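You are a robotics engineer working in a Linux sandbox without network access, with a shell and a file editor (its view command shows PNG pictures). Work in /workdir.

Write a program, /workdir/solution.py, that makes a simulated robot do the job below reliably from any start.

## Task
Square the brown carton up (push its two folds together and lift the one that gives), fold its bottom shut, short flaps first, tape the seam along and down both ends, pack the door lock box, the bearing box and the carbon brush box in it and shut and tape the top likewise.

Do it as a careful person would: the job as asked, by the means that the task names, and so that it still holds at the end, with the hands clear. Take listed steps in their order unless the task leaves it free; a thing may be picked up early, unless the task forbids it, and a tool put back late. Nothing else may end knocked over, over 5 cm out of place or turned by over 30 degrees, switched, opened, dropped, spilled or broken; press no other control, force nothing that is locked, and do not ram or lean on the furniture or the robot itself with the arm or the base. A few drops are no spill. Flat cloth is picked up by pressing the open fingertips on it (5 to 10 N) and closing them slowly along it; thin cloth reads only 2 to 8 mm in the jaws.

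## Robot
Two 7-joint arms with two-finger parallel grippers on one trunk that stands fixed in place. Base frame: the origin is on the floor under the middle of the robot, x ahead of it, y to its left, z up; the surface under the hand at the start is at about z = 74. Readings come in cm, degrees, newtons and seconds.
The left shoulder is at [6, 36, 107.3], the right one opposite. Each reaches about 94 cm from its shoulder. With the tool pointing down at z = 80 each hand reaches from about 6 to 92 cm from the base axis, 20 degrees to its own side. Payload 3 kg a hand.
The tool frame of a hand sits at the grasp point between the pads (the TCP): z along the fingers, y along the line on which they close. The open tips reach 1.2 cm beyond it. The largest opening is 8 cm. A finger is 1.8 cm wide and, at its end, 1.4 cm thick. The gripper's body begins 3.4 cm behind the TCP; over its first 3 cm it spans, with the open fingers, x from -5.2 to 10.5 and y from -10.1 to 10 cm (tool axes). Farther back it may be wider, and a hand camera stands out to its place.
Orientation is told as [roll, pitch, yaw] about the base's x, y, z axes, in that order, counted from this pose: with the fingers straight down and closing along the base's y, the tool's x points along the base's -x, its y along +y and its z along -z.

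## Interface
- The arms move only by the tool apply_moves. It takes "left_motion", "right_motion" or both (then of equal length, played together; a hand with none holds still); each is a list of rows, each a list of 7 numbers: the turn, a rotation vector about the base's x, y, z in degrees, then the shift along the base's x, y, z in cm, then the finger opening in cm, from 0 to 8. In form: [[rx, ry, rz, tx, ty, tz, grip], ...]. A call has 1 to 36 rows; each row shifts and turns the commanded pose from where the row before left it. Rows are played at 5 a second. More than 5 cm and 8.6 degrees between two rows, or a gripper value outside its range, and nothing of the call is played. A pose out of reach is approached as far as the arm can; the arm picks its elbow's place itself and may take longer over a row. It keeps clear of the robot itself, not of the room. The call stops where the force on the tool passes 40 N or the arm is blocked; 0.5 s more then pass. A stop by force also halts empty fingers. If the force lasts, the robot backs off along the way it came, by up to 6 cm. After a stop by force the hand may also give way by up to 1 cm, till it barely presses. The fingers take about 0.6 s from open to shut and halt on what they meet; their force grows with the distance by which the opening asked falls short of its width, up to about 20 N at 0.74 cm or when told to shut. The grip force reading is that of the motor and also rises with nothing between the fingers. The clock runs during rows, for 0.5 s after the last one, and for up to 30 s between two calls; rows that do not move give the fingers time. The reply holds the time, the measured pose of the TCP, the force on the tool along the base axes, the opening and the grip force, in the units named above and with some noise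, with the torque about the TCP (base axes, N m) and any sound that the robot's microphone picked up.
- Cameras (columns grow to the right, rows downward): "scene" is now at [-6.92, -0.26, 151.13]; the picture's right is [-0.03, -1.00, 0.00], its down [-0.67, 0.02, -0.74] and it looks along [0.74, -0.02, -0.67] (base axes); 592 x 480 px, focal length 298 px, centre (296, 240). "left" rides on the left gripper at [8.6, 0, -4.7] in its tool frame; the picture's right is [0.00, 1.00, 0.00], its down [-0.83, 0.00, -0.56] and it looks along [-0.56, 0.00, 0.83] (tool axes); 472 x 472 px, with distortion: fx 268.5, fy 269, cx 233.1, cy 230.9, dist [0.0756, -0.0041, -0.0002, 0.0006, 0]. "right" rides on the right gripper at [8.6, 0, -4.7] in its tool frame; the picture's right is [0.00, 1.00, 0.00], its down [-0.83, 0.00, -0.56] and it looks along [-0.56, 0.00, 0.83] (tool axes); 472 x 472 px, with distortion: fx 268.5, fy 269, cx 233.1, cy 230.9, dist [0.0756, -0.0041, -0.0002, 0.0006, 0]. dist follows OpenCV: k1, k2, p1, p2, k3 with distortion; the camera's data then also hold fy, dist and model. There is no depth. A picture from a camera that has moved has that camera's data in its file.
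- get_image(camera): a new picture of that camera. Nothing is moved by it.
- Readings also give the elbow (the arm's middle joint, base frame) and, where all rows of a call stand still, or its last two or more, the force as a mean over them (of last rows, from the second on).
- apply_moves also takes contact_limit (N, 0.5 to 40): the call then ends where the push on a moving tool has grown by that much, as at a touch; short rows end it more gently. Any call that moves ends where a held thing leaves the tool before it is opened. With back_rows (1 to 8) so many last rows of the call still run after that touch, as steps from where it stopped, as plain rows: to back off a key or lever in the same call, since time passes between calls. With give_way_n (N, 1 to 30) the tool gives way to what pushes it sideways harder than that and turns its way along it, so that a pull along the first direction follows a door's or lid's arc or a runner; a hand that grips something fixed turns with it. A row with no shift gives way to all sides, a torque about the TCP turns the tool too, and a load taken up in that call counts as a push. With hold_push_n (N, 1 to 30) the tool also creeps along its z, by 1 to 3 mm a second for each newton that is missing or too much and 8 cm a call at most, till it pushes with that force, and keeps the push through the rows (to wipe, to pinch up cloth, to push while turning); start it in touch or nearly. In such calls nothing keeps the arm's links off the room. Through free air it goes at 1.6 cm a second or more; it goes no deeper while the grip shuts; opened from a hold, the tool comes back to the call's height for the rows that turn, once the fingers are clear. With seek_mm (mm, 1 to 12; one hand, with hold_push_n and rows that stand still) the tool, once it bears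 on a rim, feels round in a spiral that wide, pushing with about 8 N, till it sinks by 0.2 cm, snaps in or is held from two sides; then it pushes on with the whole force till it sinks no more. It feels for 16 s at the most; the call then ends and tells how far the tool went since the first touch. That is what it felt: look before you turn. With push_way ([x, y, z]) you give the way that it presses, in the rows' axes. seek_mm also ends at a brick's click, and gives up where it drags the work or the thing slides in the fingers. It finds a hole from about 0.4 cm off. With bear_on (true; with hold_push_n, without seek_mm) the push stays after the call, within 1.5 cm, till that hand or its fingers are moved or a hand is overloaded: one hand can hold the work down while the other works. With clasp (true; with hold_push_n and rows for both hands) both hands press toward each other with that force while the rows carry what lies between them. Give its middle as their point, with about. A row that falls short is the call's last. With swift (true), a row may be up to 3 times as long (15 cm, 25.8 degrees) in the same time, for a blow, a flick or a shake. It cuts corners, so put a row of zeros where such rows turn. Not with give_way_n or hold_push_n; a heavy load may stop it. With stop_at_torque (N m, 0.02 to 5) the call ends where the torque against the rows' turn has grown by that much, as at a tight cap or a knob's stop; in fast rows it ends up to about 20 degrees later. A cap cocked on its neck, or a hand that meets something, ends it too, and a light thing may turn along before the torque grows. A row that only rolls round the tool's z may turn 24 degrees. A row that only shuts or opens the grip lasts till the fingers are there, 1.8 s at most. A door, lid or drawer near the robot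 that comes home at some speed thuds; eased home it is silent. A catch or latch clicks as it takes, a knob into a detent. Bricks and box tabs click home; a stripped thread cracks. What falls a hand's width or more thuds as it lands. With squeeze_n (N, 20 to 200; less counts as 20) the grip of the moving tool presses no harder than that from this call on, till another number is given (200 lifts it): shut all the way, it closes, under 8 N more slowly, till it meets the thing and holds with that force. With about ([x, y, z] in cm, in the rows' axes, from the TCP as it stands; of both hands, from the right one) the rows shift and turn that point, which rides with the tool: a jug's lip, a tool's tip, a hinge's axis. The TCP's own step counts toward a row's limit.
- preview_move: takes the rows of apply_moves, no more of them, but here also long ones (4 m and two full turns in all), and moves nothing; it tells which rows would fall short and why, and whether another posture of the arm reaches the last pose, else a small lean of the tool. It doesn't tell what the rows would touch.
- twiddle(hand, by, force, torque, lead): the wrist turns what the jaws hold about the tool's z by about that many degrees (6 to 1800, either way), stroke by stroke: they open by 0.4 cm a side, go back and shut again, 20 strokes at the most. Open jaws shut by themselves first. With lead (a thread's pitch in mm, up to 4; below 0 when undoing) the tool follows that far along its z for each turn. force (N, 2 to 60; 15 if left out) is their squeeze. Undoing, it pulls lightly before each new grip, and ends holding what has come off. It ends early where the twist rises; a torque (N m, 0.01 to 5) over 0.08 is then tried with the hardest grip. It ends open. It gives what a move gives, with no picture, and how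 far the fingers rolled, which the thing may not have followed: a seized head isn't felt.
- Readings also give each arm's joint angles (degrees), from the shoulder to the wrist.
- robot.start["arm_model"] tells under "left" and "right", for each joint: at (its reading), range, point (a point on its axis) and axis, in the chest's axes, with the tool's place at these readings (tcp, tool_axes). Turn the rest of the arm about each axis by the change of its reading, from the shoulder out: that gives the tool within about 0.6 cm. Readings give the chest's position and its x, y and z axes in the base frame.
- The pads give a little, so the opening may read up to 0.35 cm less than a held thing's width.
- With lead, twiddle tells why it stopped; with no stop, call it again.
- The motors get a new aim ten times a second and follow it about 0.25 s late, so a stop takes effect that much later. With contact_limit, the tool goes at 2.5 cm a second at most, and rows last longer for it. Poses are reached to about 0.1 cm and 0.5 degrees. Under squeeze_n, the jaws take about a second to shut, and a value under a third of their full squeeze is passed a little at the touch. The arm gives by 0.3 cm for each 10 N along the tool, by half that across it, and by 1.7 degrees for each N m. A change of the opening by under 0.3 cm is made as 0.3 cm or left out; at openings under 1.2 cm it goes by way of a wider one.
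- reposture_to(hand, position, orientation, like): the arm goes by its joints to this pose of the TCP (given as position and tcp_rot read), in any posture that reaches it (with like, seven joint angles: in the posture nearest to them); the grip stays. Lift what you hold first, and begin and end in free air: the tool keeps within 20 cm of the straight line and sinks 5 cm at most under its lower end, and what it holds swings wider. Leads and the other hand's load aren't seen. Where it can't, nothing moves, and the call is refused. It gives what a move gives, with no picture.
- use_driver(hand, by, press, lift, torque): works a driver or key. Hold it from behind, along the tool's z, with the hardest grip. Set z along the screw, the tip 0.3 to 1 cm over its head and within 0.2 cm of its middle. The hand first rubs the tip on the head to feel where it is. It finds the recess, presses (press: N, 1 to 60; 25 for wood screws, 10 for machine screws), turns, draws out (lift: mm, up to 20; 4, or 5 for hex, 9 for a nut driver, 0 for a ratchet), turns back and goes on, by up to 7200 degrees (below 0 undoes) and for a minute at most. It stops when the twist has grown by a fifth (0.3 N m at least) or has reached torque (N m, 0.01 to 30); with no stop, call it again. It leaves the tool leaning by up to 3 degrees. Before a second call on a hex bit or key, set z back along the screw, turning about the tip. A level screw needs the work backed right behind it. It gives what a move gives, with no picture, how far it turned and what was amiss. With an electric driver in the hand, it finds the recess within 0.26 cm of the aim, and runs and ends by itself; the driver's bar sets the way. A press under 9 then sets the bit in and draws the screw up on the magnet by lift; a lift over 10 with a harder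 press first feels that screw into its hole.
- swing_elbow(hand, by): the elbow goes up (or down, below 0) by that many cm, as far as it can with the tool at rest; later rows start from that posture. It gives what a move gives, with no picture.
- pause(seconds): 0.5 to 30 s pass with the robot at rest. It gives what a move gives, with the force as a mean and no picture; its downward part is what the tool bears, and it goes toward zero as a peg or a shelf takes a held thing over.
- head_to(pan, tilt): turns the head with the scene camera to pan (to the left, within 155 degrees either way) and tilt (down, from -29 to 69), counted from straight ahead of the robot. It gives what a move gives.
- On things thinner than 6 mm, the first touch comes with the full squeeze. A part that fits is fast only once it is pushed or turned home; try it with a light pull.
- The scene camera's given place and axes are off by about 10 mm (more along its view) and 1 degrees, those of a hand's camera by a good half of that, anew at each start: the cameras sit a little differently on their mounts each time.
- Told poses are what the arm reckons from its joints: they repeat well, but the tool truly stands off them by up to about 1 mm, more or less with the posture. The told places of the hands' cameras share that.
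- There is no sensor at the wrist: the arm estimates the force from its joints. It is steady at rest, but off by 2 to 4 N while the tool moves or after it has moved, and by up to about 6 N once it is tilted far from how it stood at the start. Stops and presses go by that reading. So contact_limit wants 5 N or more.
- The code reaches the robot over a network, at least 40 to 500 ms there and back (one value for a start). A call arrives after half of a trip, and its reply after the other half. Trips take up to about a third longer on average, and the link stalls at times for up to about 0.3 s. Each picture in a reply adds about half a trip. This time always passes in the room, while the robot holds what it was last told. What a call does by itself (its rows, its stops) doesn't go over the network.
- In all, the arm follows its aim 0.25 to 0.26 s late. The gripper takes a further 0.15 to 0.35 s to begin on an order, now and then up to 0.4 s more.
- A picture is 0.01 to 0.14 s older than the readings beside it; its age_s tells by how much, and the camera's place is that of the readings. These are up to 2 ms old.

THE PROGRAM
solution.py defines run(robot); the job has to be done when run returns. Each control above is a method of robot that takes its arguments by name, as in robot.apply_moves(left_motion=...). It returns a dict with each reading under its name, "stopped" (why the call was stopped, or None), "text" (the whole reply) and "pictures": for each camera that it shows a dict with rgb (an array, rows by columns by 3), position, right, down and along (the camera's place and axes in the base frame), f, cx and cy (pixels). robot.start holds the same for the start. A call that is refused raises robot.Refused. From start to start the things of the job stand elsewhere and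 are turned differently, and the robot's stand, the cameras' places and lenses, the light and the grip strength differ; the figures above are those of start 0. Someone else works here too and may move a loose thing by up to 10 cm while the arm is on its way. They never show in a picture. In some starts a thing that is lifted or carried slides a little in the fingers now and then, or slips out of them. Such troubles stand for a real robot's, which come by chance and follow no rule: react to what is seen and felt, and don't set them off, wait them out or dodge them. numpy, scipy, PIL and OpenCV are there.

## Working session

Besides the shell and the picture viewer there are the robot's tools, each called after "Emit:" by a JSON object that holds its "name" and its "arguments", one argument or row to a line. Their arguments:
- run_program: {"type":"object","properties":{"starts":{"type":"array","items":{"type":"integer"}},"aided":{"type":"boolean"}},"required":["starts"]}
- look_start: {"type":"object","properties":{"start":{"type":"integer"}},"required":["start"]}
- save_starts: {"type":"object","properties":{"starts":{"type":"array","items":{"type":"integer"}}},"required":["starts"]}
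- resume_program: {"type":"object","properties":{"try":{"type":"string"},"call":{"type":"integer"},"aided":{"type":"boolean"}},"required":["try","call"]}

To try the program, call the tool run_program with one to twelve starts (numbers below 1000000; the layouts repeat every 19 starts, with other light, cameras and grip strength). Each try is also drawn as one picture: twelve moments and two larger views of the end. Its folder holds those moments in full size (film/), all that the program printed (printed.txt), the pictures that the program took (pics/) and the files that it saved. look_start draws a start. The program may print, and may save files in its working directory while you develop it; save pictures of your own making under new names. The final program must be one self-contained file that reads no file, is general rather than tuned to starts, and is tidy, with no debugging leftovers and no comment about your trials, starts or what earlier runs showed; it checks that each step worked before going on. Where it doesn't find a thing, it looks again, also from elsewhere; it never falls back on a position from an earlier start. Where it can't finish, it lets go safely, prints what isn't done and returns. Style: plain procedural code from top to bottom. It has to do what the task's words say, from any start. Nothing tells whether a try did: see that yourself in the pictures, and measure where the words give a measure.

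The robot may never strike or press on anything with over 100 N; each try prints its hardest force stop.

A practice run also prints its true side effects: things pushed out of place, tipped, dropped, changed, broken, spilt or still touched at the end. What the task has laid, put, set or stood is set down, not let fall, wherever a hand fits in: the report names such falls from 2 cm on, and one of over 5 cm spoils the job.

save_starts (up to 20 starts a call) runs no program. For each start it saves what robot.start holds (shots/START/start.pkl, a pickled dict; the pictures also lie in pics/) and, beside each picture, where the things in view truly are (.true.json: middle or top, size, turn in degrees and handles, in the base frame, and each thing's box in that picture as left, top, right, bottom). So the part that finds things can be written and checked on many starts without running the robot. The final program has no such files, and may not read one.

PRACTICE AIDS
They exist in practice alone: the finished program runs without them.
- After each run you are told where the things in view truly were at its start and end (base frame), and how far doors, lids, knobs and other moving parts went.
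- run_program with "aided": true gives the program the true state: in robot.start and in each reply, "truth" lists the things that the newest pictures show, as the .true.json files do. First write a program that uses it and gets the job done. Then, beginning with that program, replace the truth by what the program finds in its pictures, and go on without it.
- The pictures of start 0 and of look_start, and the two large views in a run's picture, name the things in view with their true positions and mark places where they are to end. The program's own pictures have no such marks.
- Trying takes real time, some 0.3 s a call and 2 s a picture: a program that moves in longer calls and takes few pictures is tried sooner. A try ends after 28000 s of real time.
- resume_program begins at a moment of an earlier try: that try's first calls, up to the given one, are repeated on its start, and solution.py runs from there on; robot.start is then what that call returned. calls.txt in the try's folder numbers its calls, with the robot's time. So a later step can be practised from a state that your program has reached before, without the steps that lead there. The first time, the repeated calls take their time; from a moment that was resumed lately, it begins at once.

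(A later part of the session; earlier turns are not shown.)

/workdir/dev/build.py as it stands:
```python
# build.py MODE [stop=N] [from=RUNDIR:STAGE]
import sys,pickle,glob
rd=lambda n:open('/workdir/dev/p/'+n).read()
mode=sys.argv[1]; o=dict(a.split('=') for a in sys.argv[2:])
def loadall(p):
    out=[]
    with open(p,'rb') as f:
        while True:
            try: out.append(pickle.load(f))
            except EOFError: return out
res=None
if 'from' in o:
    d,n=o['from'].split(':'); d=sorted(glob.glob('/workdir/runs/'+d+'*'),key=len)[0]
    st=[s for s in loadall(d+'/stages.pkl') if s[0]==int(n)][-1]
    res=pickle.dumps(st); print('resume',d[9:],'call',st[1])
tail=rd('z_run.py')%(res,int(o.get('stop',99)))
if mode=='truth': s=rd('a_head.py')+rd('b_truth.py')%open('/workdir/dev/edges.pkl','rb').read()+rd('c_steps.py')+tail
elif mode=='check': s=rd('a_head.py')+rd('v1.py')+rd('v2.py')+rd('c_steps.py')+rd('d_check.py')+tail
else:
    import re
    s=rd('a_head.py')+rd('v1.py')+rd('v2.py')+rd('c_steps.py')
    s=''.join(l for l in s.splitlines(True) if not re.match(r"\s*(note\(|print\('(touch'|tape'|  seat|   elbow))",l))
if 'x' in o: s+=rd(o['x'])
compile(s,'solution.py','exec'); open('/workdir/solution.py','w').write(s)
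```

```bash
cd /workdir; cat dev/p/v1.py dev/p/v2.py
```

```text
# ---------------------------------------------------------------- pictures

def picture(hand):
    """A new picture. Its tint, the logs of red over green and of green over blue, is blind to shadows."""
    view = dict(state['robot'].get_image(camera=hand)['pictures'][hand], hand=hand)
    logs = np.log(cv2.GaussianBlur(view['rgb'].astype(np.float32), (0, 0), 0.7) + 3)
    view['tint'] = logs[..., :2] - logs[..., 1:]
    return view


def camera(view):
    """The camera's place and axes, corrected for the way it sits on its mount."""
    told = np.column_stack([view['right'], view['down'], view['along']])
    mount = state['mount'][view['hand']]
    return view['position'] + told @ mount[:3], told @ Rotation.from_rotvec(mount[3:], degrees=True).as_matrix()


def project(view, points):
    place, rotation = camera(view)
    local = (points - place) @ rotation
    x, y = np.moveaxis(np.clip(local[..., :2] / np.maximum(local[..., 2:], 0.1), -2, 2), -1, 0)
    k1, k2, p1, p2, k3 = view['dist']
    r2 = x * x + y * y
    gain = 1 + r2 * (k1 + r2 * (k2 + r2 * k3)) + 2 * (p1 * y + p2 * x)
    return np.stack([(x * gain + p2 * r2) * view['f'] + view['cx'], (y * gain + p1 * r2) * view['fy'] + view['cy']], -1)


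def sample(image, pixels):
    """An image's values at pixels; NaN outside it and where the fingers are."""
    rows, columns = pixels[..., 1], pixels[..., 0]
    values = map_coordinates(image, [rows, columns], order=1, cval=np.nan)
    return np.where(rows < FINGER_ROW, values, np.nan)


def tint_at(view, points):
    return np.stack([sample(view['tint'][..., layer], project(view, points)) for layer in (0, 1)], -1)


def table_tint(views):
    """The tint of the bare table, which is paler than the carton that covers part of it."""
    points = np.array([[x, y, TABLE] for x in range(66, 89, 2) for y in range(-64, 23, 2)], float)
    tints = np.concatenate([tint_at(view, points) for view in views])
    tints = tints[np.isfinite(tints[:, 0])]
    tint = np.percentile(tints, 25, axis=0)
    for _ in range(3):
        tint = np.median(tints[np.linalg.norm(tints - tint, axis=1) < 0.08], axis=0)
    return tint


def likeness(view, colour):
    """How far each pixel's tint has gone from the table's toward a colour, from 0 to 1."""
    (a, b), spread = COLOURS[colour]
    tint = view['tint'] - state['table tint'][view['hand']]
    along, across = tint @ [a, b] / (a * a + b * b), np.abs(tint @ [-b, a]) / (a * a + b * b)
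    like = np.clip(along, 0, 1) * np.clip(3 - 2 * across / (spread * np.maximum(along, 1)), 0, 1)
    like = like.astype(np.float32)
    if colour == 'carton':
        return like
    # The other things are convex and bear white labels, which are filled in.
    blobs = cv2.morphologyEx((like > 0.5).astype(np.uint8), cv2.MORPH_CLOSE, np.ones((5, 5), np.uint8))
    filled = np.zeros(like.shape, np.float32)
    for contour in cv2.findContours(blobs, cv2.RETR_EXTERNAL, cv2.CHAIN_APPROX_SIMPLE)[0]:
        cv2.fillConvexPoly(filled, cv2.convexHull(contour), 1)
    return filled


# ---------------------------------------------------------------- shapes, as arrays of four-cornered faces

def block(low, high):
    corners = np.array([[x, y, z] for x in (low[0], high[0]) for y in (low[1], high[1]) for z in (low[2], high[2])], float)
    return corners[[[0, 1, 3, 2], [4, 5, 7, 6], [0, 1, 5, 4], [2, 3, 7, 6], [0, 2, 6, 4], [1, 3, 7, 5]]]


def box_shape(size):
    return block([-size[0] / 2, -size[1] / 2, TABLE], [size[0] / 2, size[1] / 2, TABLE + size[2]])


def gun_shape():
    """Its red parts: the handle and the hub of the roll."""
    rim = [[HUB[0] + 3.6 * cos(angle), HUB[1] + 3.6 * sin(angle), HUB[2]] for angle in range(0, 361, 20)]
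    hub = [[HUB, *rim[i:i + 3]] for i in range(0, 18, 2)]
    return np.concatenate([block([-11.5, -1.05, TABLE + 0.9], [1.1, 1.05, TABLE + 4.1]), hub])


def flat_shape():
    return block([-12.1, -23.8, TABLE], [12.1, 9.8, TABLE + 0.8])


def carton_shape(rim, leans, turn, skew):
    """The squared carton, turned from having its length along x. Its upper flaps lean inward, short ones first."""
    faces = [[[a * LONG, b * SHORT, TABLE] for a, b in ((1, 1), (1, -1), (-1, -1), (-1, 1))]]
    walls = [(side, LONG, SHORT, rim - BOARD) for side in (X, -X)] + [(side, SHORT, LONG, rim) for side in (Y, -Y)]
    for (side, half, breadth, hinge), lean in zip(walls, leans):
        foot, knee, along = side * half + Z * TABLE, side * half + Z * hinge, np.cross(Z, side)
        tip, wide, narrow = knee + turn_about(along, -lean) @ Z * FLAP, along * breadth, along * (breadth - BOARD)
        faces += [[foot - wide, foot + wide, knee + wide, knee - wide], [knee - narrow, knee + narrow, tip + narrow, tip - narrow]]
    faces = (np.array(faces) - Z * (rim - WALL / 2)) @ turn.T
    leaning = int(turn[2, 2] < 0.5)
    faces[..., leaning] += faces[..., leaning + 1] * sin(skew)
    return faces + Z * (TABLE - faces[..., 2].min())


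def edge_points(faces, count=10):
    shares = (np.arange(count)[:, None] + 0.5) / count
    return faces[:, :, None] + shares * (np.roll(faces, -1, axis=1) - faces)[:, :, None]


def cover(view, faces, zoom=1):
    """The pixels that faces hide."""
    mask = np.zeros(np.array(view['tint'].shape[:2]) * zoom, np.uint8)
    for face in project(view, np.concatenate([faces[:, :, None], edge_points(faces)], axis=2)):
        cv2.fillPoly(mask, [np.round(face.reshape(-1, 2) * zoom * 8).astype(np.int32)], 1, shift=3)
    return mask


def outline(view, faces):
    """Which edge points lie on the outline in a picture, its outward normals there and their shares of its length."""
    pixels = project(view, edge_points(faces))
    steps = np.gradient(pixels, axis=2).reshape(-1, 2)
    pixels, lengths = pixels.reshape(-1, 2), np.linalg.norm(steps, axis=1) + 1e-6
    normals = steps[:, ::-1] * [1, -1] / lengths[:, None]
    mask = cover(view, faces, 3)
    ahead, behind = (map_coordinates(mask, (3 * (pixels + way * normals)).T[::-1], order=0, mode='nearest') for way in (1.2, -1.2))
    chosen = np.flatnonzero(ahead != behind)
    return chosen, (normals * (1.0 - 2 * ahead[:, None]))[chosen], lengths[chosen]


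def search(views, colour, shape, guess, shift, spin):
    """The site on a grid around a guess at which a shape's outline has the colour inside it and not outside."""
    offsets = np.arange(-shift, shift + 0.1)
    shifts = np.array([[x, y, 0] for x in offsets for y in offsets])
    reaches = [0.7 * view['f'] / np.linalg.norm(guess[0] + Z * TABLE - view['position']) for view in views]
    likes = [cv2.GaussianBlur(likeness(view, colour), (0, 0), reach / 3) for view, reach in zip(views, reaches)]
    step = np.degrees(1 / np.abs(shape[..., :2]).max())
    best = 0, guess
    for yaw in guess[1] + step * np.arange(-round(spin / step), round(spin / step) + 1):
        faces, scores = point_on((guess[0], yaw), shape), np.zeros(len(shifts))
        for view, like, reach in zip(views, likes, reaches):
            chosen, normals, lengths = outline(view, faces)
            if len(chosen):
                picks = np.searchsorted(np.cumsum(lengths), np.linspace(0.01, 0.99, 60) * lengths.sum())
                pixels = project(view, edge_points(faces).reshape(-1, 3)[chosen[picks]] + shifts[:, None])
                outward = reach * normals[picks]
                scores += np.nansum(sample(like, pixels - outward) - sample(like, pixels + outward), axis=1)
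        if scores.max() > best[0]:
            best = scores.max(), (guess[0] + shifts[scores.argmax()], yaw)
    return best[1]


def fit_outlines(views, colours, faces_at, start, slack):
    """Adjust numbers, each by about its slack, until the things that they place match their outlines in the pictures.

    Gives the numbers and the share of the outlines that is borne out.
    """
    likes = [(thing, view, likeness(view, colour)) for thing, colour in enumerate(colours) for view in views]
    fit = start = np.array(start, float)
    for reach in (9, 7, 5, 4, 3):
        things, marks, borne, whole = faces_at(fit), [], 0, 1e-6
        for thing, view, like in likes:
            chosen, normals, lengths = outline(view, things[thing])
            pixels = project(view, edge_points(things[thing]).reshape(-1, 3)[chosen])
            profiles = sample(like, pixels[:, None] + np.arange(-reach, reach + 1)[:, None] * normals[:, None])
            drops = profiles[:, 0] - profiles[:, -1]
            good = np.isfinite(profiles).all(axis=1) & (drops > 0.4)
            offsets = (profiles[good] - profiles[good, -1:]).sum(axis=1) / drops[good] - reach - 0.5
            marks.append((thing, view, chosen[good], normals[good], pixels[good] + offsets[:, None] * normals[good],
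                          np.sqrt(lengths[good] / 10) * drops[good]))
            borne += lengths[good][np.abs(offsets) < 2].sum()
            whole += np.where(np.isfinite(drops), lengths, 0.5 * lengths).sum()

        def misses(trial):
            points = [edge_points(faces).reshape(-1, 3) for faces in faces_at(trial)]
            return np.concatenate([weights * ((project(view, points[thing][chosen]) - pixels) * normals).sum(axis=1)
                                   for thing, view, chosen, normals, pixels, weights in marks] + [(trial - start) / slack])

        fit = least_squares(misses, fit, loss='soft_l1', f_scale=reach / 6, x_scale='jac', max_nfev=10).x
    return fit, borne / whole


def locate(views, colour, shape_of, guess, shift, spin, slack=()):
    """Find a thing within a shift and a spin of a guess. Its shape may give in further ways, each by about its slack.

    Gives its site and the share of its outline that is borne out.
    """
    site = search(views, colour, shape_of(*np.zeros(len(slack))), guess, shift, spin)
    fit, share = fit_outlines(views, [colour], lambda fit: [point_on(site_at(*fit[:3]), shape_of(*fit[3:]))],
                              [*site[0][:2], site[1], *np.zeros(len(slack))], [3, 3, 20, *slack])
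    return site_at(*fit[:3]), share, fit[3:]


def calibrate(views, things):
    """Correct the cameras' mounts, so that all pictures agree on where things of known shape lie."""
    def faces_at(fit):
        state['mount'] = dict(zip(SIDE, fit[:12].reshape(2, 6)))
        return [point_on(site_at(*place), shape) for place, (_, shape, _) in zip(fit[12:].reshape(-1, 3), things)]

    places = [[*site[0][:2], site[1]] for _, _, site in things]
    fit, _ = fit_outlines(views, [thing[0] for thing in things], faces_at, np.r_[np.zeros(12), np.ravel(places)],
                          [0.4] * 12 + [3, 3, 20] * len(things))
    faces_at(fit)


def table_edges(views):
    """The table's front and left edges."""
    xs, ys = np.arange(44, 90, 0.25), np.arange(-50, 64, 0.25)
    points = np.stack(np.broadcast_arrays(xs[:, None], ys, TABLE), -1)
    strays = np.array([np.linalg.norm(tint_at(view, points) - state['table tint'][view['hand']], axis=2) for view in views])
    hits, looks = (strays < 0.08).sum(axis=0), np.isfinite(strays).sum(axis=0) + 1e-6
    front = np.argmax(hits[:, ys < 20].sum(axis=1) > 0.35 * looks[:, ys < 20].sum(axis=1))
    off_table = (ys > 15) & (hits[front:].sum(axis=0) < 0.25 * looks[front:].sum(axis=0))
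    return xs[front], min([ys[-1], *ys[off_table]])


# ---------------------------------------------------------------- finding things

def survey():
    """Look over the table from several sides, find all things and choose the spot to work on."""
    shapes = {'carton': flat_shape(), 'tape gun': gun_shape(), **{name: box_shape(size) for name, size in BOXES.items()}}
    areas = {'carton': (SIDE, site_at(72, -15, 0), 18, 50), 'tape gun': (['right'], site_at(76, -55, 10), 20, 55),
             **{name: (['left'], site_at(73, 14, 0), 26, 90) for name in BOXES}}
    for wider in (0, 8, 16):
        views = []
        for heading, distance, lean in ((-55, 42, 15), (-15, 34, 25), (45, 42, 15), (-5, 52, 5)):
            travel(*[gaze([74, 25 * side - 15 + side * wider / 2, TABLE], heading, distance, lean) for side in (1, -1)], height=98)
            views += [picture(hand) for hand in SIDE]
        state['mount'] = {hand: np.zeros(6) for hand in SIDE}
        state['table tint'] = {hand: table_tint([view for view in views if view['hand'] == hand]) for hand in SIDE}
        views_of = {name: [view for view in views if view['hand'] in area[0]][-4:] for name, area in areas.items()}
        sites = {name: search(views_of[name], name, shapes[name], middle, shift + wider, spin + 2 * wider)
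                 for name, (_, middle, shift, spin) in areas.items()}
        sites = {name: locate(views_of[name], name, lambda: shapes[name], site, 0, 0)[0] for name, site in sites.items()}
        calibrate(views, [(name, shapes[name], site) for name, site in sites.items()])
        found = {name: max((locate([view], name, lambda: shapes[name], site, 0, 0) for view in views_of[name]), key=lambda fit: fit[1])
                 for name, site in sites.items()}
        missing = [name for name, fit in found.items() if fit[1] < 0.6]
        if not missing:
            break
    else:
        raise Trouble('not found: ' + ', '.join(missing))
    elbows_up(*SIDE)
    state['edge'], state['left edge'] = table_edges(views)
    state['carton'], state['gun'] = found['carton'][0], found['tape gun'][0]
    state['on table'] = {name: (found[name][0], size) for name, size in BOXES.items()}
    state['on table']['carton'] = ((point_on(state['carton'], [0, -7, 0]), state['carton'][1]), (24.3, 34))
    beside_gun = point_on(state['gun'], [[7, 9.5, 0], [-12, 2, 0], [19, -2, 0]])[:, 1].max() + 33
    state['spot'] = site_at(np.clip(70, state['edge'] + 10, state['edge'] + 12.5),
                            max(beside_gun, min(-6, state['left edge'] - 44)), 0)


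def on_table(points, margin):
    return points[:, 0].min() > state['edge'] + margin and points[:, 1].max() < state['left edge'] - margin


def find(hand, name, shapes, guess, distance, spin):
    """Look at a thing where it was last. If it is not seen there, look from farther off and from other sides.

    Gives its site and which of the shapes it has, the first being the likeliest.
    """
    for aside, farther in ((0, 0), (0, 6), (-30, 12), (30, 12), (0, 18)):
        middle = point_on(guess, shapes[0].mean(axis=(0, 1)))
        travel(**{hand: gaze_from_shoulder(hand, middle, distance + farther, aside)}, height=distance + 64)
        views = [picture(hand)]
        fits = [locate(views, name, lambda: shape, guess, 13 + farther, spin) for shape in shapes]
        best = max(range(len(shapes)), key=lambda k: fits[k][1] + 0.06 * (k == 0))
        site, share, _ = fits[best]
        if share > 0.68 and apart(site, guess) < 12:
            return site, best
        if share > 0.45:
            guess = site
    raise Trouble('the %s is not to be seen' % name)


def still_at(hand, name, shape, site, least=0.5):
    """A last look from where the hand hovers. A site that was doubted and then found again is trusted."""
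    found, share, _ = locate([picture(hand)], name, lambda: shape, site, 0, 0)
    doubted = state.pop('doubted', BASE)
    if (share > least and apart(found, site) < 0.8) or apart(doubted, site) < 0.4:
        return True
    state['doubted'] = site
    return False


def find_box(name):
    """Its site and its size as it lies, on whichever face that is."""
    site, size = state['on table'][name]
    sizes = [(*sorted(np.delete(size, up), reverse=True), size[up]) for up in (2, 1, 0)]
    site, which = find('left', name, [box_shape(size) for size in sizes], site, 28, 90)
    state['on table'][name] = site, sizes[which]
    return state['on table'][name]


def find_gun():
    state['gun'], _ = find('right', 'tape gun', [gun_shape()], state['gun'], 34, 45)
    return state['gun']


def find_flat():
    state['carton'], _ = find('right', 'carton', [flat_shape()], state['carton'], 42, 40)
    return state['carton']


def find_carton(*forms, hands=SIDE, least=0.7):
    """Find the squared carton and tell which form it has: its rim, the leans of its short and long flaps, its turn."""
    def fit(rim, short, long, turn):
        site, share, gives = locate(views, 'carton', lambda *gives: carton_shape(rim, np.add([short, short, long, long], gives[:4]), turn, gives[4]),
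                                    state['carton'], 12, 15 + farther, (6, 6, 6, 6, 3))
        return share - max(0, np.abs(gives).max() - 12) / 50, site

    for heading, farther in ((55, 0), (40, 5), (70, 10)):
        middle = state['carton'][0] + Z * (max(forms[0][0], 84) - 4)
        travel(**{hand: gaze(middle, -heading * SIDE[hand], 45 + farther, 12) for hand in hands})
        elbows_up(*hands)
        views = state['views'] = [picture(hand) for hand in hands]
        (score, site), form = max(((fit(*form), form) for form in forms), key=lambda pair: pair[0][0])
        if score > least:
            state['carton'], state['form'] = site, form
            return form
    raise Trouble('the carton is not seen in the shape that it should have')


def box_is_packed(name, site):
    view = picture('left')
    mouth = point_on(site, [[[a * SHORT, b * LONG, TOP_RIM] for a, b in ((1, 1), (1, -1), (-1, -1), (-1, 1))]])
    return (likeness(view, name) * cover(view, mouth))[:FINGER_ROW].sum() > 600


def held_pixels(hand, name):
    """Where a held thing shows in the hand's picture. The gun's handle is so near that it is partly black."""
    view = picture(hand)
    if name in BOXES:
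        return likeness(view, name) > 0.5
    red = view['tint'][..., 0] - state['table tint'][hand][0] > 0.5
    return (red | (view['rgb'].max(axis=2) < 25))[:FINGER_ROW]


def has_slid(hand, name):
    now, before = held_pixels(hand, name), state['as gripped']
    print('  seat', name, before.mean().round(3), ((now & before).sum() / (now | before).sum()).round(3))
    return (now & before).sum() < (0.75 if name in BOXES else 0.9) * (now | before).sum()


def tape_holds(rim):
    """Whether the carton is shut, with tape on both sides of the seam all along and down the near end."""
    find_carton((rim, 90, 90, ALONG), (rim, 88, 38, ALONG))
    site = state['carton']
    travel(right=gaze([-LONG, 0, rim - 3], 10, 24, 32), site=site, height=rim + 12)
    views = state['views'] + [picture('right')]
    line = [[x, 0, rim + 0.2] for x in range(-9, 10, 2)] + [[-LONG - 0.2, 0, rim - depth] for depth in (1, 2, 3)]
    on, beside = (point_on(site, [line + Y * y, line - Y * y]) for y in (0.9, 4.5))
    contrasts = np.nan_to_num([np.linalg.norm(tint_at(view, on) - tint_at(view, beside), axis=2) for view in views])
    print('tape', np.round(contrasts.max(axis=0).min(axis=0) * 100))
    return contrasts.max(axis=0).min() > 0.18
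```

```bash
cd /workdir; cat dev/p/d_check.py dev/p/z_run.py dev/ed.py dev/dg.py dev/wall.py; python dev/build.py final; wc -l solution.py; grep -n "note(\|print('touch" solution.py
```

```text
# ---- dev logging
import pickle, sys, inspect
_picture, _locate = picture, locate
def snap(cam, tag, **meta):
    r = state['robot'].get_image(camera=cam)
    T = state['T'] = {t['name'].replace('brown carton ', ''): t for t in r.get('truth', [])}
    pic = dict(r['pictures'][cam]); raw = dict(pic)
    pic['rgb'] = cv2.imencode('.png', pic['rgb'])[1]
    keep = {k: state.get(k) for k in ('carton', 'form', 'mount', 'table tint', 'gun', 'on table')}
    with open('log.pkl', 'ab') as f: pickle.dump(dict(tag=tag, cam=cam, pic=pic, truth=T, reply={k: v for k, v in state['reply'].items() if k not in ('pictures', 'text', 'truth')}, state=keep, **meta), f)
    return raw
def picture(hand):
    view = dict(snap(hand, ' '.join(f.function for f in inspect.stack()[1:4] if f.function != '<listcomp>')), hand=hand)
    logs = np.log(cv2.GaussianBlur(view['rgb'].astype(np.float32), (0, 0), 0.7) + 3)
    view['tint'] = logs[..., :2] - logs[..., 1:]
    view['T'] = state['T']
    return view
def flaps(T):
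    return ' '.join(''.join(w[0] + w[1] * (w in ('back', 'bottom')) for w in k.split()) + '=%.0f' % t['now'] for k, t in sorted(T.items()) if 'now' in t)
def locate(views, colour, shape_of, guess, shift, spin, slack=()):
    site, share, x = _locate(views, colour, shape_of, guess, shift, spin, slack)
    T = {}
    for v in views: T.update(v['T'])
    t = None; P = lambda k: np.array(T[k]['centre'])
    if colour in BOXES and colour in T: t = P(colour), T[colour]['yaw']
    if colour == 'tape gun' and 'red tape gun' in T: g = T['red tape gun']; t = np.array(g['handles'][0]) + rotz(g['yaw']) @ X * 5.8, g['yaw']
    if colour == 'carton' and 'brown carton' in T:
        if not len(slack): t = P('brown carton'), T['brown carton']['yaw']
        elif 'back wall' in T: t = (P('brown carton') + P('back wall')) / 2, T['brown carton']['yaw']
    who = inspect.stack()[1].function
    if who not in ('survey', '<genexpr>', '<dictcomp>') and share > 0.0:
        print('  see', who, colour, np.round(site[0][:2], 1), round(site[1], 1), 'share %.2f' % share, np.round(x).astype(int), 'moved', np.round(site[0] - guess[0], 1)[:2],
              'ERR' if t else '', *((np.round(site[0] - t[0], 2)[:2], round(wrap(site[1] - t[1], 90), 1)) if t else ()), flaps(T) if len(slack) else '')
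    return site, share, x
def note(tag, cam=None):
    r = state['reply']
    print(tag, 't%.0f' % r['time'], *["| %s %s F%s w%s q%s" % (h[0], np.round(r[h + '_position'], 1).tolist(), np.round(r[h + '_wrist_force']).astype(int).tolist(), r[h + '_gripper_width'], np.round(r[h + '_joint angles']).astype(int).tolist()) for h in SIDE], state.get('heard'))
    if cam: snap(cam, 'note ' + tag)
_survey = survey
def survey():
    _survey(); print('spot', state['spot'], state['edge'], state['left edge'], state['on table'], state['gun'], state['mount'])
STEPS = (('look over the table', survey, ()),) + STEPS[1:]

import pickle as _pk, traceback as _tb
RESUME = %r
STOP = %r
_print = print
def print(*a):
    with open('debug.txt', 'a') as d: _print(*a, file=d)
    if str(a[0]).startswith(('NOT DONE', 'ALL DONE', 'the ', 'CHECK')): _print(*a)
class _Count:
    def __init__(self, robot): self._r = robot; self.n = 0; self.start = robot.start; self.Refused = robot.Refused
    def __getattr__(self, k):
        f = getattr(self._r, k)
        def call(*a, **kw):
            self.n += 1
            r = f(*a, **kw)
            if k != 'get_image' and 'time' in r:
                with open('debug.txt', 'a') as d: d.write('      c%%d %%s t%%.1f %%s %%s %%s\n' %% (self.n, k[:5], r['time'], ' '.join("| %%s %%s F%%s w%%s" %% (h[0], np.round(r[h + '_position'], 1).tolist(), np.round(r[h + '_wrist_force']).astype(int).tolist(), r[h + '_gripper_width']) for h in SIDE), r.get('heard') or '', r['stopped'] or ''))
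            return r
        return call
def run(robot):
    robot = _Count(robot)
    state.update(robot=robot, reply=robot.start, left=(None, None, 8), right=(None, None, 8))
    state.update(left=measured('left'), right=measured('right'))
    first = 0
    if RESUME:
        first, robot.n, saved = _pk.loads(RESUME)
        state.update(saved)
    for number, (name, step, arguments) in enumerate(STEPS):
        if number < first: continue
        with open('stages.pkl', 'ab') as f: _pk.dump((number, robot.n, {k: v for k, v in state.items() if k not in ('robot', 'reply', 'views', 'T')}), f)
        if number == STOP: return
        print('#', number, name, 'call', robot.n, 't', state['reply']['time'])
        try:
            step(*arguments)
        except Exception as trouble:
            print('NOT DONE:', name, '-', repr(trouble)[:200], '| line', [f.name + ':' + str(f.lineno) for f in _tb.extract_tb(trouble.__traceback__)][1:])
            note('trouble', 'scene')
            return
    travel(rest_pose('left'), rest_pose('right'))
    print('ALL DONE', state['reply']['time'])
class F:
    def __init__(self,n): self.n='/workdir/dev/p/'+n; self.s=open(self.n).read()
    def rep(self,a,b):
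        assert a in self.s,a
        self.s=self.s.replace(a,b); return self
    def cut(self,a,b,new):
        i=self.s.index(a); j=self.s.index(b,i) if b else len(self.s); self.s=self.s[:i]+new+self.s[j:]; return self
    def save(self): open(self.n,'w').write(self.s)
# digest of runs: surprises only
import sys,re,glob,numpy as np
for d in sorted(glob.glob('/workdir/runs/%s_*'%sys.argv[1])):
    print('==',d[14:],open(d+'/debug.txt').read()[-15:].strip()); stage=''; errs={}
    lines=[]
    shr=lambda l:float(re.search(r'share (\S+)',l)[1])
    for l in open(d+'/debug.txt'):
        if l.startswith(('  see find','  see fit')) and lines and lines[-1][:9]==l[:9]:
            if shr(l)>shr(lines[-1]): lines[-1]=l
        else: lines.append(l)
    for l in lines:
        if l.startswith('#'): stage=l.split(' call')[0]; continue
        m=re.match(r'  see (\w+) (.*?) \[.*share (\S+) .*moved \[(.*?)\]( ERR \[(.*?)\])?',l)
        if m:
            mv=np.linalg.norm(np.array(m[4].split(),float)); sh=float(m[3]); e=np.linalg.norm(np.array(m[6].split(),float)) if m[6] else 0
            if m[1]=='fit':
                if sh>0.85 and mv>2: print('  ',stage,l.strip()[:90])
            elif mv>1.8 or e>0.7 or sh<(0.75 if m[1]=='find' else 0.3 if m[2]=='carton' else 0.6): print('  ',stage,l.strip()[:110])
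        elif l.startswith(('the ','stopped','NOT','a hand')): print('  ',stage,l.strip()[:130])
        elif l.startswith('tape ['):
            v=np.array(l.strip()[6:-1].split(),float)
            if v.min()<40: print('  ',stage,l.strip())
        elif l.startswith('  seat') and float(l.split()[-1])<0.88: print('  ',stage,l.strip())
import vt,sys,glob; from vt import *
vt.load('a_head.py','v1.py'); globals().update(vars(vt))
ims=[];lab=[]
for d in sys.argv[1:]:
    for e in log(d):
        if e['tag'].startswith('picture tape_holds') or e['tag'].startswith('tape_holds'):
            state.update(e['state']); v=view_of(e); rim=state['form'][0]
            ys,zs=np.arange(5,-5,-1/18),np.arange(-10.8,1,1/18)[::-1]
            P=point_on(state['carton'],np.stack(np.broadcast_arrays(-LONG-0.18,ys[None],rim+0.2+zs[:,None]),-1))
            uv=project(v,P).astype(np.float32); im=cv2.remap(v['rgb'],uv[...,0],uv[...,1],cv2.INTER_CUBIC)
            im=np.clip(im*(130/np.median(im[...,0])),0,255).astype(np.uint8)
            for k in range(11): im[18+18*k,:12 if k%5==0 else 6]=255
            ims.append(im);lab.append(d[9:]+' %d'%rim)
sheet(ims,8,labels=lab)
1213 solution.py
```

Emit:
{"name": "run_program", "arguments": {
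  "starts": [101,102,103,104]
}}

```text
start 101: the program ran to its end; ended at 342 s after 174 calls; force stops 0; side effects: none; picture: runs/042_start101/film.png
truly, at the start (base frame, cm): brown carton middle [78.5, -23.9, 74.2], turned -103.0 degrees; door lock box middle [70.8, 2.7, 76.0], turned -47.0 degrees; brown carton inside top [74.2, -22.9, 81.3], turned -103.0 degrees; bearing box middle [84.4, -1.2, 75.0], turned -13.0 degrees; carbon brush box middle [73.6, 17.4, 75.3], turned -16.0 degrees; brown carton back bottom flap middle [66.9, -35.6, 75.1], turned to 0.0 degrees (shut 90.0, open 0.0); brown carton right bottom flap middle [66.6, -38.6, 74.4], turned to -0.0 degrees (shut 90.0, open 0.0); brown carton front bottom flap middle [70.1, -22.0, 74.2], turned to 0.0 degrees (shut 90.0, open 0.0); brown carton left bottom flap middle [71.1, -19.1, 74.8], turned to 0.0 degrees (shut 90.0, open 0.0); brown carton back wall middle [75.3, -37.5, 75.1], turned to 178.0 degrees (shut 90.0, open 0.0); brown carton left wall middle [79.2, -21.0, 74.8], turned to 2.0 degrees (shut 90.0, open 0.0)
truly, at the end (base frame, cm): brown carton middle [71.1, -13.5, 86.1], turned 0.0 degrees; door lock box middle [73.6, 27.9, 76.0], turned -88.0 degrees; brown carton inside top [71.2, -6.3, 90.6], turned 0.0 degrees; bearing box middle [82.2, 30.0, 75.0], turned -89.0 degrees; carbon brush box middle [65.2, 27.0, 75.3], turned -90.0 degrees; brown carton front bottom flap middle [71.2, -10.6, 93.4], turned to 53.2 degrees (shut 90.0, open 0.0); brown carton back bottom flap middle [71.9, -2.0, 93.3], turned to 53.2 degrees (shut 90.0, open 0.0); brown carton left bottom flap middle [64.9, -6.4, 90.8], turned to 89.6 degrees (shut 90.0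, open 0.0); brown carton left wall middle [61.3, -6.2, 86.1], turned to 87.2 degrees (shut 90.0, open 0.0); brown carton right bottom flap middle [78.1, -6.2, 90.8], turned to 90.0 degrees (shut 90.0, open 0.0); brown carton back wall middle [71.9, 0.9, 86.1], turned to 92.8 degrees (shut 90.0, open 0.0); brown carton left top flap middle [61.3, -6.2, 77.9], turned to 0.0 degrees (shut 90.0, open 0.0); brown carton right wall middle [81.7, -6.4, 86.1], turned to 87.2 degrees (shut 90.0, open 0.0); brown carton front top flap middle [71.1, -13.4, 77.5], turned to 1.1 degrees (shut 90.0, open 0.0); brown carton back top flap middle [71.9, 0.9, 77.5], turned to -0.1 degrees (shut 90.0, open 0.0)
truly, parts that move: brown carton back bottom flap turns from 90 (shut) to 0 (open) degrees: 0 at the start, 0 to 90.3 on the way, 53.2 at the end; brown carton right bottom flap turns from 90 (shut) to 0 (open) degrees: -0 at the start, -0 to 166.6 on the way, 90 at the end; brown carton front bottom flap turns from 90 (shut) to 0 (open) degrees: 0 at the start, 0 to 90.3 on the way, 53.2 at the end; brown carton left bottom flap turns from 90 (shut) to 0 (open) degrees: 0 at the start, 0 to 166.4 on the way, 89.6 at the end; brown carton back wall turns from 90 (shut) to 0 (open) degrees: 178 at the start, 45 to 178 on the way, 92.8 at the end; brown carton left wall turns from 90 (shut) to 0 (open) degrees: 2 at the start, 2 to 135 on the way, 87.2 at the end; brown carton left top flap turns from 90 (shut) to 0 (open) degrees: 0 at the start, 0 to 0 on the way, 0 at the end; brown carton back top flap turns from 90 (shut) to 0 (open) degrees: 0 at the start, -0.3 to 0.4 on the way, -0.1 at the end
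the bearing box slipped from the fingers
stopped in row 6 (right hand): the held thing left the tool; the commanded pose is now the measured one
Stopped: a hand fell 6 cm short of its aim. Not done: tape the bottom, turn the carton over, bend the top flaps out, pack the boxes, fold the top shut, tape the top, put the gun back.

start 102: the program ran to its end; ended at 352 s after 179 calls; force stops 0; side effects: none; picture: runs/042_start102/film.png
truly, at the start (base frame, cm): brown carton middle [66.0, -12.8, 74.2], turned -80.0 degrees; door lock box middle [64.7, 18.5, 76.0], turned 158.0 degrees; brown carton inside top [61.6, -13.6, 81.3], turned -80.0 degrees; bearing box middle [83.3, 24.3, 75.0], turned -155.0 degrees; carbon brush box middle [83.4, 8.0, 75.3], turned 49.0 degrees; brown carton back bottom flap middle [59.9, -28.1, 75.1], turned to 0.0 degrees (shut 90.0, open 0.0); brown carton front bottom flap middle [57.5, -14.3, 74.2], turned to 0.0 degrees (shut 90.0, open 0.0); brown carton left bottom flap middle [57.4, -11.3, 74.8], turned to 0.0 degrees (shut 90.0, open 0.0); brown carton back wall middle [68.4, -26.6, 75.1], turned to 178.0 degrees (shut 90.0, open 0.0); brown carton left wall middle [65.5, -9.8, 74.8], turned to 2.0 degrees (shut 90.0, open 0.0); brown carton back top flap middle [76.9, -25.1, 75.1], turned to 0.0 degrees (shut 90.0, open 0.0); brown carton front top flap middle [74.5, -11.3, 74.2], turned to 0.0 degrees (shut 90.0, open 0.0); brown carton left top flap middle [73.6, -8.4, 74.8], turned to 0.0 degrees (shut 90.0, open 0.0)
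truly, at the end (base frame, cm): brown carton middle [64.0, -13.1, 86.1], turned 0.0 degrees; door lock box middle [56.0, 28.0, 76.0], turned 90.0 degrees; brown carton inside top [64.0, -5.9, 90.6], turned 0.0 degrees; bearing box middle [66.1, 26.0, 75.0], turned 180.0 degrees; carbon brush box middle [67.1, 35.1, 75.3], turned 0.0 degrees; brown carton front bottom flap middle [64.0, -10.2, 93.3], turned to 53.2 degrees (shut 90.0, open 0.0); brown carton back bottom flap middle [64.7, -1.6, 93.4], turned to 53.2 degrees (shut 90.0, open 0.0); brown carton left bottom flap middle [57.7, -6.0, 90.9], turned to 88.7 degrees (shut 90.0, open 0.0); brown carton left wall middle [54.2, -5.9, 86.1], turned to 87.4 degrees (shut 90.0, open 0.0); brown carton right bottom flap middle [71.0, -5.8, 90.9], turned to 88.7 degrees (shut 90.0, open 0.0); brown carton back wall middle [64.7, 1.3, 86.1], turned to 92.6 degrees (shut 90.0, open 0.0); brown carton left top flap middle [54.2, -5.9, 77.9], turned to 0.0 degrees (shut 90.0, open 0.0); brown carton right wall middle [74.5, -6.0, 86.1], turned to 87.4 degrees (shut 90.0, open 0.0); brown carton front top flap middle [64.0, -13.1, 77.5], turned to -0.1 degrees (shut 90.0, open 0.0); brown carton back top flap middle [64.7, 1.2, 77.5], turned to 1.3 degrees (shut 90.0, open 0.0)
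truly, parts that move: brown carton back bottom flap turns from 90 (shut) to 0 (open) degrees: 0 at the start, 0 to 90.3 on the way, 53.2 at the end; brown carton front bottom flap turns from 90 (shut) to 0 (open) degrees: 0 at the start, -0.1 to 90.3 on the way, 53.2 at the end; brown carton left bottom flap turns from 90 (shut) to 0 (open) degrees: 0 at the start, 0 to 167.2 on the way, 88.7 at the end; brown carton back wall turns from 90 (shut) to 0 (open) degrees: 178 at the start, 45 to 178 on the way, 92.6 at the end; brown carton left wall turns from 90 (shut) to 0 (open) degrees: 2 at the start, 2 to 135 on the way, 87.4 at the end; brown carton back top flap turns from 90 (shut) to 0 (open) degrees: 0 at the start, -0.2 to 1.3 on the way, 1.3 at the end; brown carton front top flap turns from 90 (shut) to 0 (open) degrees: 0 at the start, -0.1 to 1 on the way, -0.1 at the end; brown carton left top flap turns from 90 (shut) to 0 (open) degrees: 0 at the start, 0 to 0 on the way, 0 at the end
the carbon brush box slipped from the fingers
the tape did not stick
Stopped: a hand fell 5 cm short of its aim. Not done: tape the bottom, turn the carton over, bend the top flaps out, pack the boxes, fold the top shut, tape the top, put the gun back.

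start 103: the program ran to its end; ended at 768 s after 341 calls; force stops 0; side effects: none; picture: runs/042_start103/film.png
truly, at the start (base frame, cm): brown carton middle [64.2, -8.6, 74.2], turned -100.0 degrees; door lock box middle [59.4, 23.8, 76.0], turned -119.0 degrees; brown carton inside top [59.8, -7.9, 81.3], turned -100.0 degrees; bearing box middle [82.5, 18.4, 75.0], turned 117.0 degrees; carbon brush box middle [72.6, 15.0, 75.3], turned 25.0 degrees; brown carton back wall middle [61.8, -22.4, 75.1], turned to 178.0 degrees (shut 90.0, open 0.0); brown carton back bottom flap middle [53.3, -21.0, 75.1], turned to 0.0 degrees (shut 90.0, open 0.0); brown carton back top flap middle [70.3, -23.9, 75.1], turned to 0.0 degrees (shut 90.0, open 0.0); brown carton front bottom flap middle [55.7, -7.2, 74.2], turned to 0.0 degrees (shut 90.0, open 0.0); brown carton front top flap middle [72.7, -10.1, 74.2], turned to 0.0 degrees (shut 90.0, open 0.0); brown carton left wall middle [64.7, -5.7, 74.8], turned to 2.0 degrees (shut 90.0, open 0.0); brown carton left bottom flap middle [56.6, -4.3, 74.8], turned to 0.0 degrees (shut 90.0, open 0.0); brown carton left top flap middle [72.8, -7.1, 74.8], turned to 0.0 degrees (shut 90.0, open 0.0)
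truly, at the end (base frame, cm): brown carton middle [64.3, 2.8, 79.2], turned -7.0 degrees
truly, parts that move: brown carton back wall turns from 90 (shut) to 0 (open) degrees: 178 at the start, 45 to 178 on the way, 91.4 at the end; brown carton back bottom flap turns from 90 (shut) to 0 (open) degrees: 0 at the start, -1.1 to 90.3 on the way, 90 at the end; brown carton back top flap turns from 90 (shut) to 0 (open) degrees: 0 at the start, -96 to 90.3 on the way, 90.2 at the end; brown carton front bottom flap turns from 90 (shut) to 0 (open) degrees: 0 at the start, -1.1 to 90.3 on the way, 90.1 at the end; brown carton front top flap turns from 90 (shut) to 0 (open) degrees: 0 at the start, -101.3 to 90.4 on the way, 90.3 at the end; brown carton left wall turns from 90 (shut) to 0 (open) degrees: 2 at the start, 2 to 135 on the way, 88.6 at the end; brown carton left bottom flap turns from 90 (shut) to 0 (open) degrees: 0 at the start, 0 to 165.2 on the way, 89.7 at the end; brown carton left top flap turns from 90 (shut) to 0 (open) degrees: 0 at the start, -97.1 to 163.5 on the way, 90 at the end

start 104: the program ran to its end; ended at 772 s after 317 calls; force stops 0; side effects: none; picture: runs/042_start104/film.png
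truly, at the start (base frame, cm): brown carton middle [68.9, -8.9, 74.2], turned -98.0 degrees; door lock box middle [67.8, 23.6, 76.0], turned 27.0 degrees; brown carton inside top [64.5, -8.3, 81.3], turned -98.0 degrees; bearing box middle [79.7, 5.8, 75.0], turned 174.0 degrees; carbon brush box middle [67.4, 11.9, 75.3], turned -132.0 degrees; brown carton back bottom flap middle [58.5, -21.6, 75.1], turned to 0.0 degrees (shut 90.0, open 0.0); brown carton back wall middle [67.1, -22.7, 75.1], turned to 178.0 degrees (shut 90.0, open 0.0); brown carton front bottom flap middle [60.4, -7.7, 74.2], turned to 0.0 degrees (shut 90.0, open 0.0); brown carton left bottom flap middle [61.2, -4.8, 74.8], turned to 0.0 degrees (shut 90.0, open 0.0); brown carton back top flap middle [75.6, -23.9, 75.1], turned to 0.0 degrees (shut 90.0, open 0.0); brown carton left wall middle [69.3, -5.9, 74.8], turned to 2.0 degrees (shut 90.0, open 0.0); brown carton front top flap middle [77.5, -10.0, 74.2], turned to 0.0 degrees (shut 90.0, open 0.0); brown carton left top flap middle [77.5, -7.0, 74.8], turned to 0.0 degrees (shut 90.0, open 0.0)
truly, at the end (base frame, cm): brown carton middle [62.9, 1.3, 79.2], turned -1.0 degrees; carbon brush box middle [63.3, -4.4, 81.6], turned -89.0 degrees; brown carton left top flap middle [56.5, -5.7, 84.0], turned to 88.6 degrees (shut 90.0, open 0.0); brown carton front top flap middle [62.9, -1.5, 86.6], turned to 50.8 degrees (shut 90.0, open 0.0); brown carton back top flap middle [63.4, -10.4, 86.6], turned to 49.3 degrees (shut 90.0, open 0.0); brown carton left wall middle [53.0, -5.8, 79.2], turned to 87.3 degrees (shut 90.0, open 0.0); brown carton right top flap middle [69.8, -6.2, 84.0], turned to 88.6 degrees (shut 90.0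, open 0.0); brown carton back wall middle [63.4, -13.1, 79.2], turned to 92.7 degrees (shut 90.0, open 0.0); red tape gun middle [86.7, -58.2, 76.9], turned 5.0 degrees
truly, parts that move: brown carton back bottom flap turns from 90 (shut) to 0 (open) degrees: 0 at the start, 0 to 90.4 on the way, 90 at the end; brown carton back wall turns from 90 (shut) to 0 (open) degrees: 178 at the start, 45 to 178 on the way, 92.7 at the end; brown carton front bottom flap turns from 90 (shut) to 0 (open) degrees: 0 at the start, 0 to 90.3 on the way, 90 at the end; brown carton left bottom flap turns from 90 (shut) to 0 (open) degrees: 0 at the start, 0 to 167 on the way, 89.7 at the end; brown carton back top flap turns from 90 (shut) to 0 (open) degrees: 0 at the start, -100.7 to 90.3 on the way, 49.3 at the end; brown carton left wall turns from 90 (shut) to 0 (open) degrees: 2 at the start, 2 to 135 on the way, 87.3 at the end; brown carton front top flap turns from 90 (shut) to 0 (open) degrees: 0 at the start, -96.7 to 90.3 on the way, 50.8 at the end; brown carton left top flap turns from 90 (shut) to 0 (open) degrees: 0 at the start, -98.8 to 166.4 on the way, 88.6 at the end
stopped in row 4 (right hand): the held thing left the tool; the commanded pose is now the measured one
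Stopped: a hand fell 6 cm short of its aim. Not done: tape the top, put the gun back.
a hand fell 8 cm short of its aim
```

View /workdir/runs/042_start101/film.png

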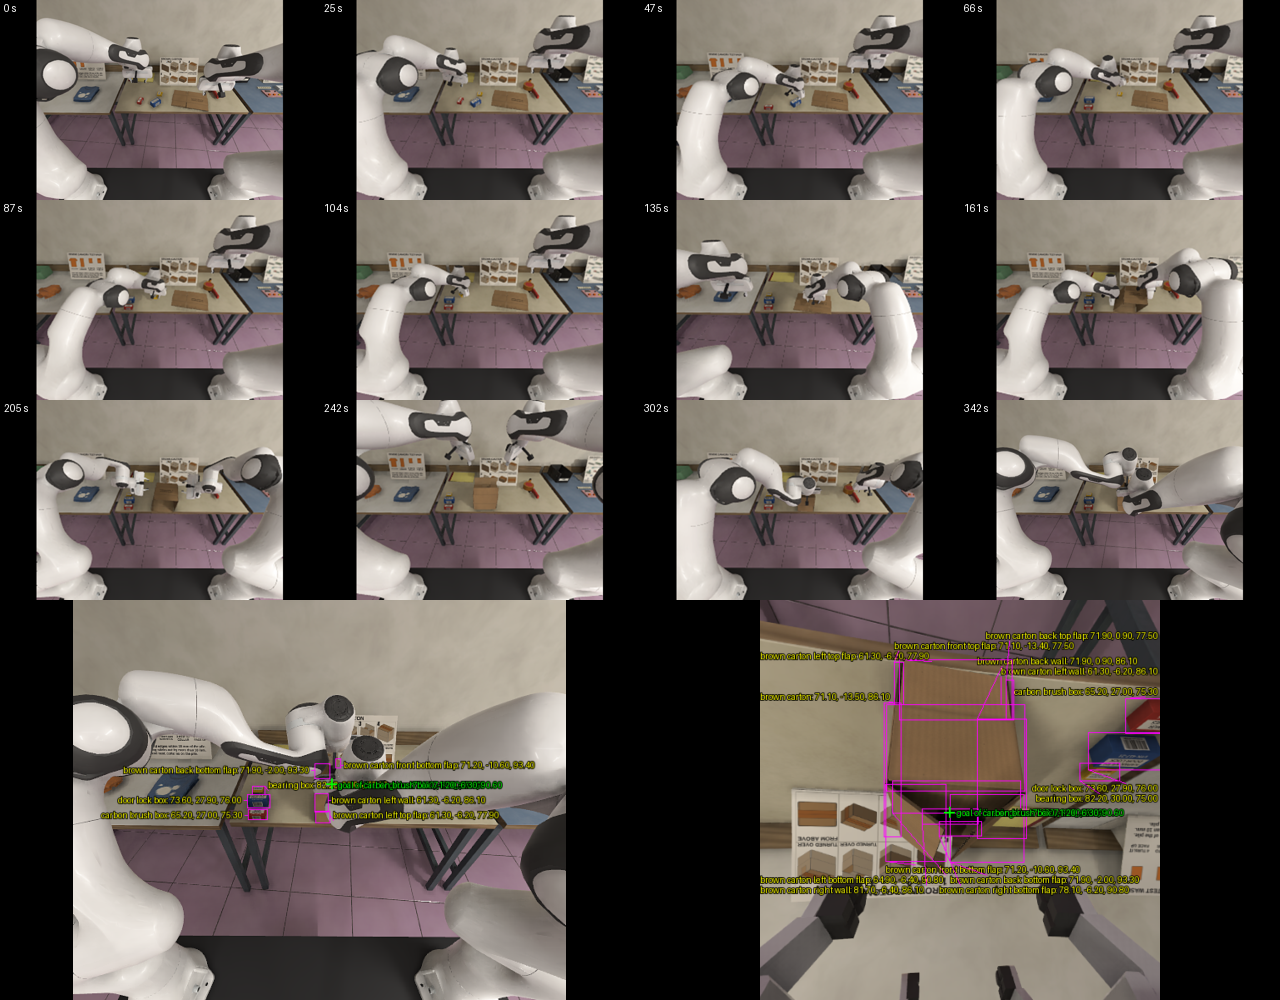

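```bash
cd /workdir/runs; for s in 101 102 104; do echo == $s; ls 042_start$s 042_start$s/film | head -40 | tr '\n' ' '; echo; tail -n 16 042_start$s/calls.txt | cut -c1-260; done
```

```text
== 101
042_start101: calls.txt film film.png pics printed.txt solution.py  042_start101/film: 00_0s.png 01_25s.png 02_47s.png 03_66s.png 04_87s.png 05_104s.png 06_135s.png 07_161s.png 08_205s.png 09_242s.png 10_302s.png 11_342s.png 
159 312.2 s pause
160 312.2 s get_image
161 313.9 s apply_moves
162 313.9 s get_image
163 316.2 s apply_moves
164 320.0 s apply_moves
165 321.2 s apply_moves
166 326.0 s apply_moves
167 327.1 s apply_moves
168 330.1 s apply_moves
169 333.9 s apply_moves
170 333.9 s get_image
171 334.0 s get_image
172 336.8 s apply_moves
173 336.9 s get_image
174 341.9 s apply_moves
== 102
042_start102: calls.txt film film.png pics printed.txt solution.py  042_start102/film: 00_0s.png 01_30s.png 02_47s.png 03_69s.png 04_85s.png 05_108s.png 06_127s.png 07_159s.png 08_191s.png 09_238s.png 10_279s.png 11_352s.png 
164 319.1 s get_image
165 320.5 s apply_moves
166 322.1 s apply_moves
167 322.8 s apply_moves
168 323.6 s apply_moves
169 327.3 s apply_moves
170 328.6 s apply_moves
171 334.7 s apply_moves
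172 337.7 s apply_moves
173 340.5 s apply_moves
174 344.6 s apply_moves
175 344.7 s get_image
176 344.8 s get_image
177 347.6 s apply_moves
178 347.6 s get_image
179 351.8 s apply_moves
== 104
042_start104: calls.txt film film.png pics printed.txt solution.py  042_start104/film: 00_0s.png 01_35s.png 02_78s.png 03_104s.png 04_130s.png 05_169s.png 06_243s.png 07_312s.png 08_397s.png 09_495s.png 10_686s.png 11_772s.png 
302 745.1 s get_image
303 748.8 s apply_moves
304 749.1 s get_image
305 751.5 s apply_moves
306 751.8 s get_image
307 753.3 s apply_moves
308 755.3 s apply_moves
309 757.2 s apply_moves
310 758.5 s pause
311 758.8 s get_image
312 760.9 s apply_moves
313 761.2 s get_image
314 763.7 s apply_moves
315 768.0 s apply_moves
316 770.2 s apply_moves
317 772.0 s apply_moves
```

```bash
cd /workdir/runs; for s in 101 102 104; do ls 042_start$s/pics/*.png | tail -n 7 | tr '\n' ' '; echo; done; cat /workdir/dev/mont.py; python - <<'E'
import cv2,glob,numpy as np
rows=[]
for s in (101,102,104):
    fs=sorted(glob.glob(f'/workdir/runs/042_start{s}/pics/*.png'))[-5:]
    ims=[cv2.resize(cv2.imread(f),(330,330)) for f in fs]
    for im,f in zip(ims,fs): cv2.putText(im,f'{s} '+f.split('/')[-1],(3,320),0,0.5,(0,255,255),1)
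    rows.append(np.hstack(ims))
cv2.imwrite('/tmp/a.png',np.vstack(rows))
E
```

```text
042_start101/pics/188_right.png 042_start101/pics/190_right.png 042_start101/pics/195_right.png 042_start101/pics/197_right.png 042_start101/pics/206_left.png 042_start101/pics/207_right.png 042_start101/pics/209_right.png 
042_start102/pics/188_right.png 042_start102/pics/193_right.png 042_start102/pics/195_right.png 042_start102/pics/201_right.png 042_start102/pics/213_left.png 042_start102/pics/214_right.png 042_start102/pics/216_right.png 
042_start104/pics/344_left.png 042_start104/pics/345_right.png 042_start104/pics/349_right.png 042_start104/pics/351_right.png 042_start104/pics/353_right.png 042_start104/pics/358_right.png 042_start104/pics/361_right.png 
import sys
from PIL import Image, ImageDraw
# usage: mont.py out cols scale files...
out,cols,sc=sys.argv[1],int(sys.argv[2]),float(sys.argv[3])
fs=sys.argv[4:]
ims=[Image.open(f).convert('RGB') for f in fs]
ims=[i.resize((int(i.width*sc),int(i.height*sc)),Image.LANCZOS) for i in ims]
w=max(i.width for i in ims);h=max(i.height for i in ims)
W=Image.new('RGB',(w*cols,h*((len(ims)+cols-1)//cols)))
for k,i in enumerate(ims):
    ImageDraw.Draw(i).text((3,3),'/'.join(fs[k].split('/')[-3::2]),fill=(255,255,0))
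    W.paste(i,((k%cols)*w,(k//cols)*h))
W.save(out)
```

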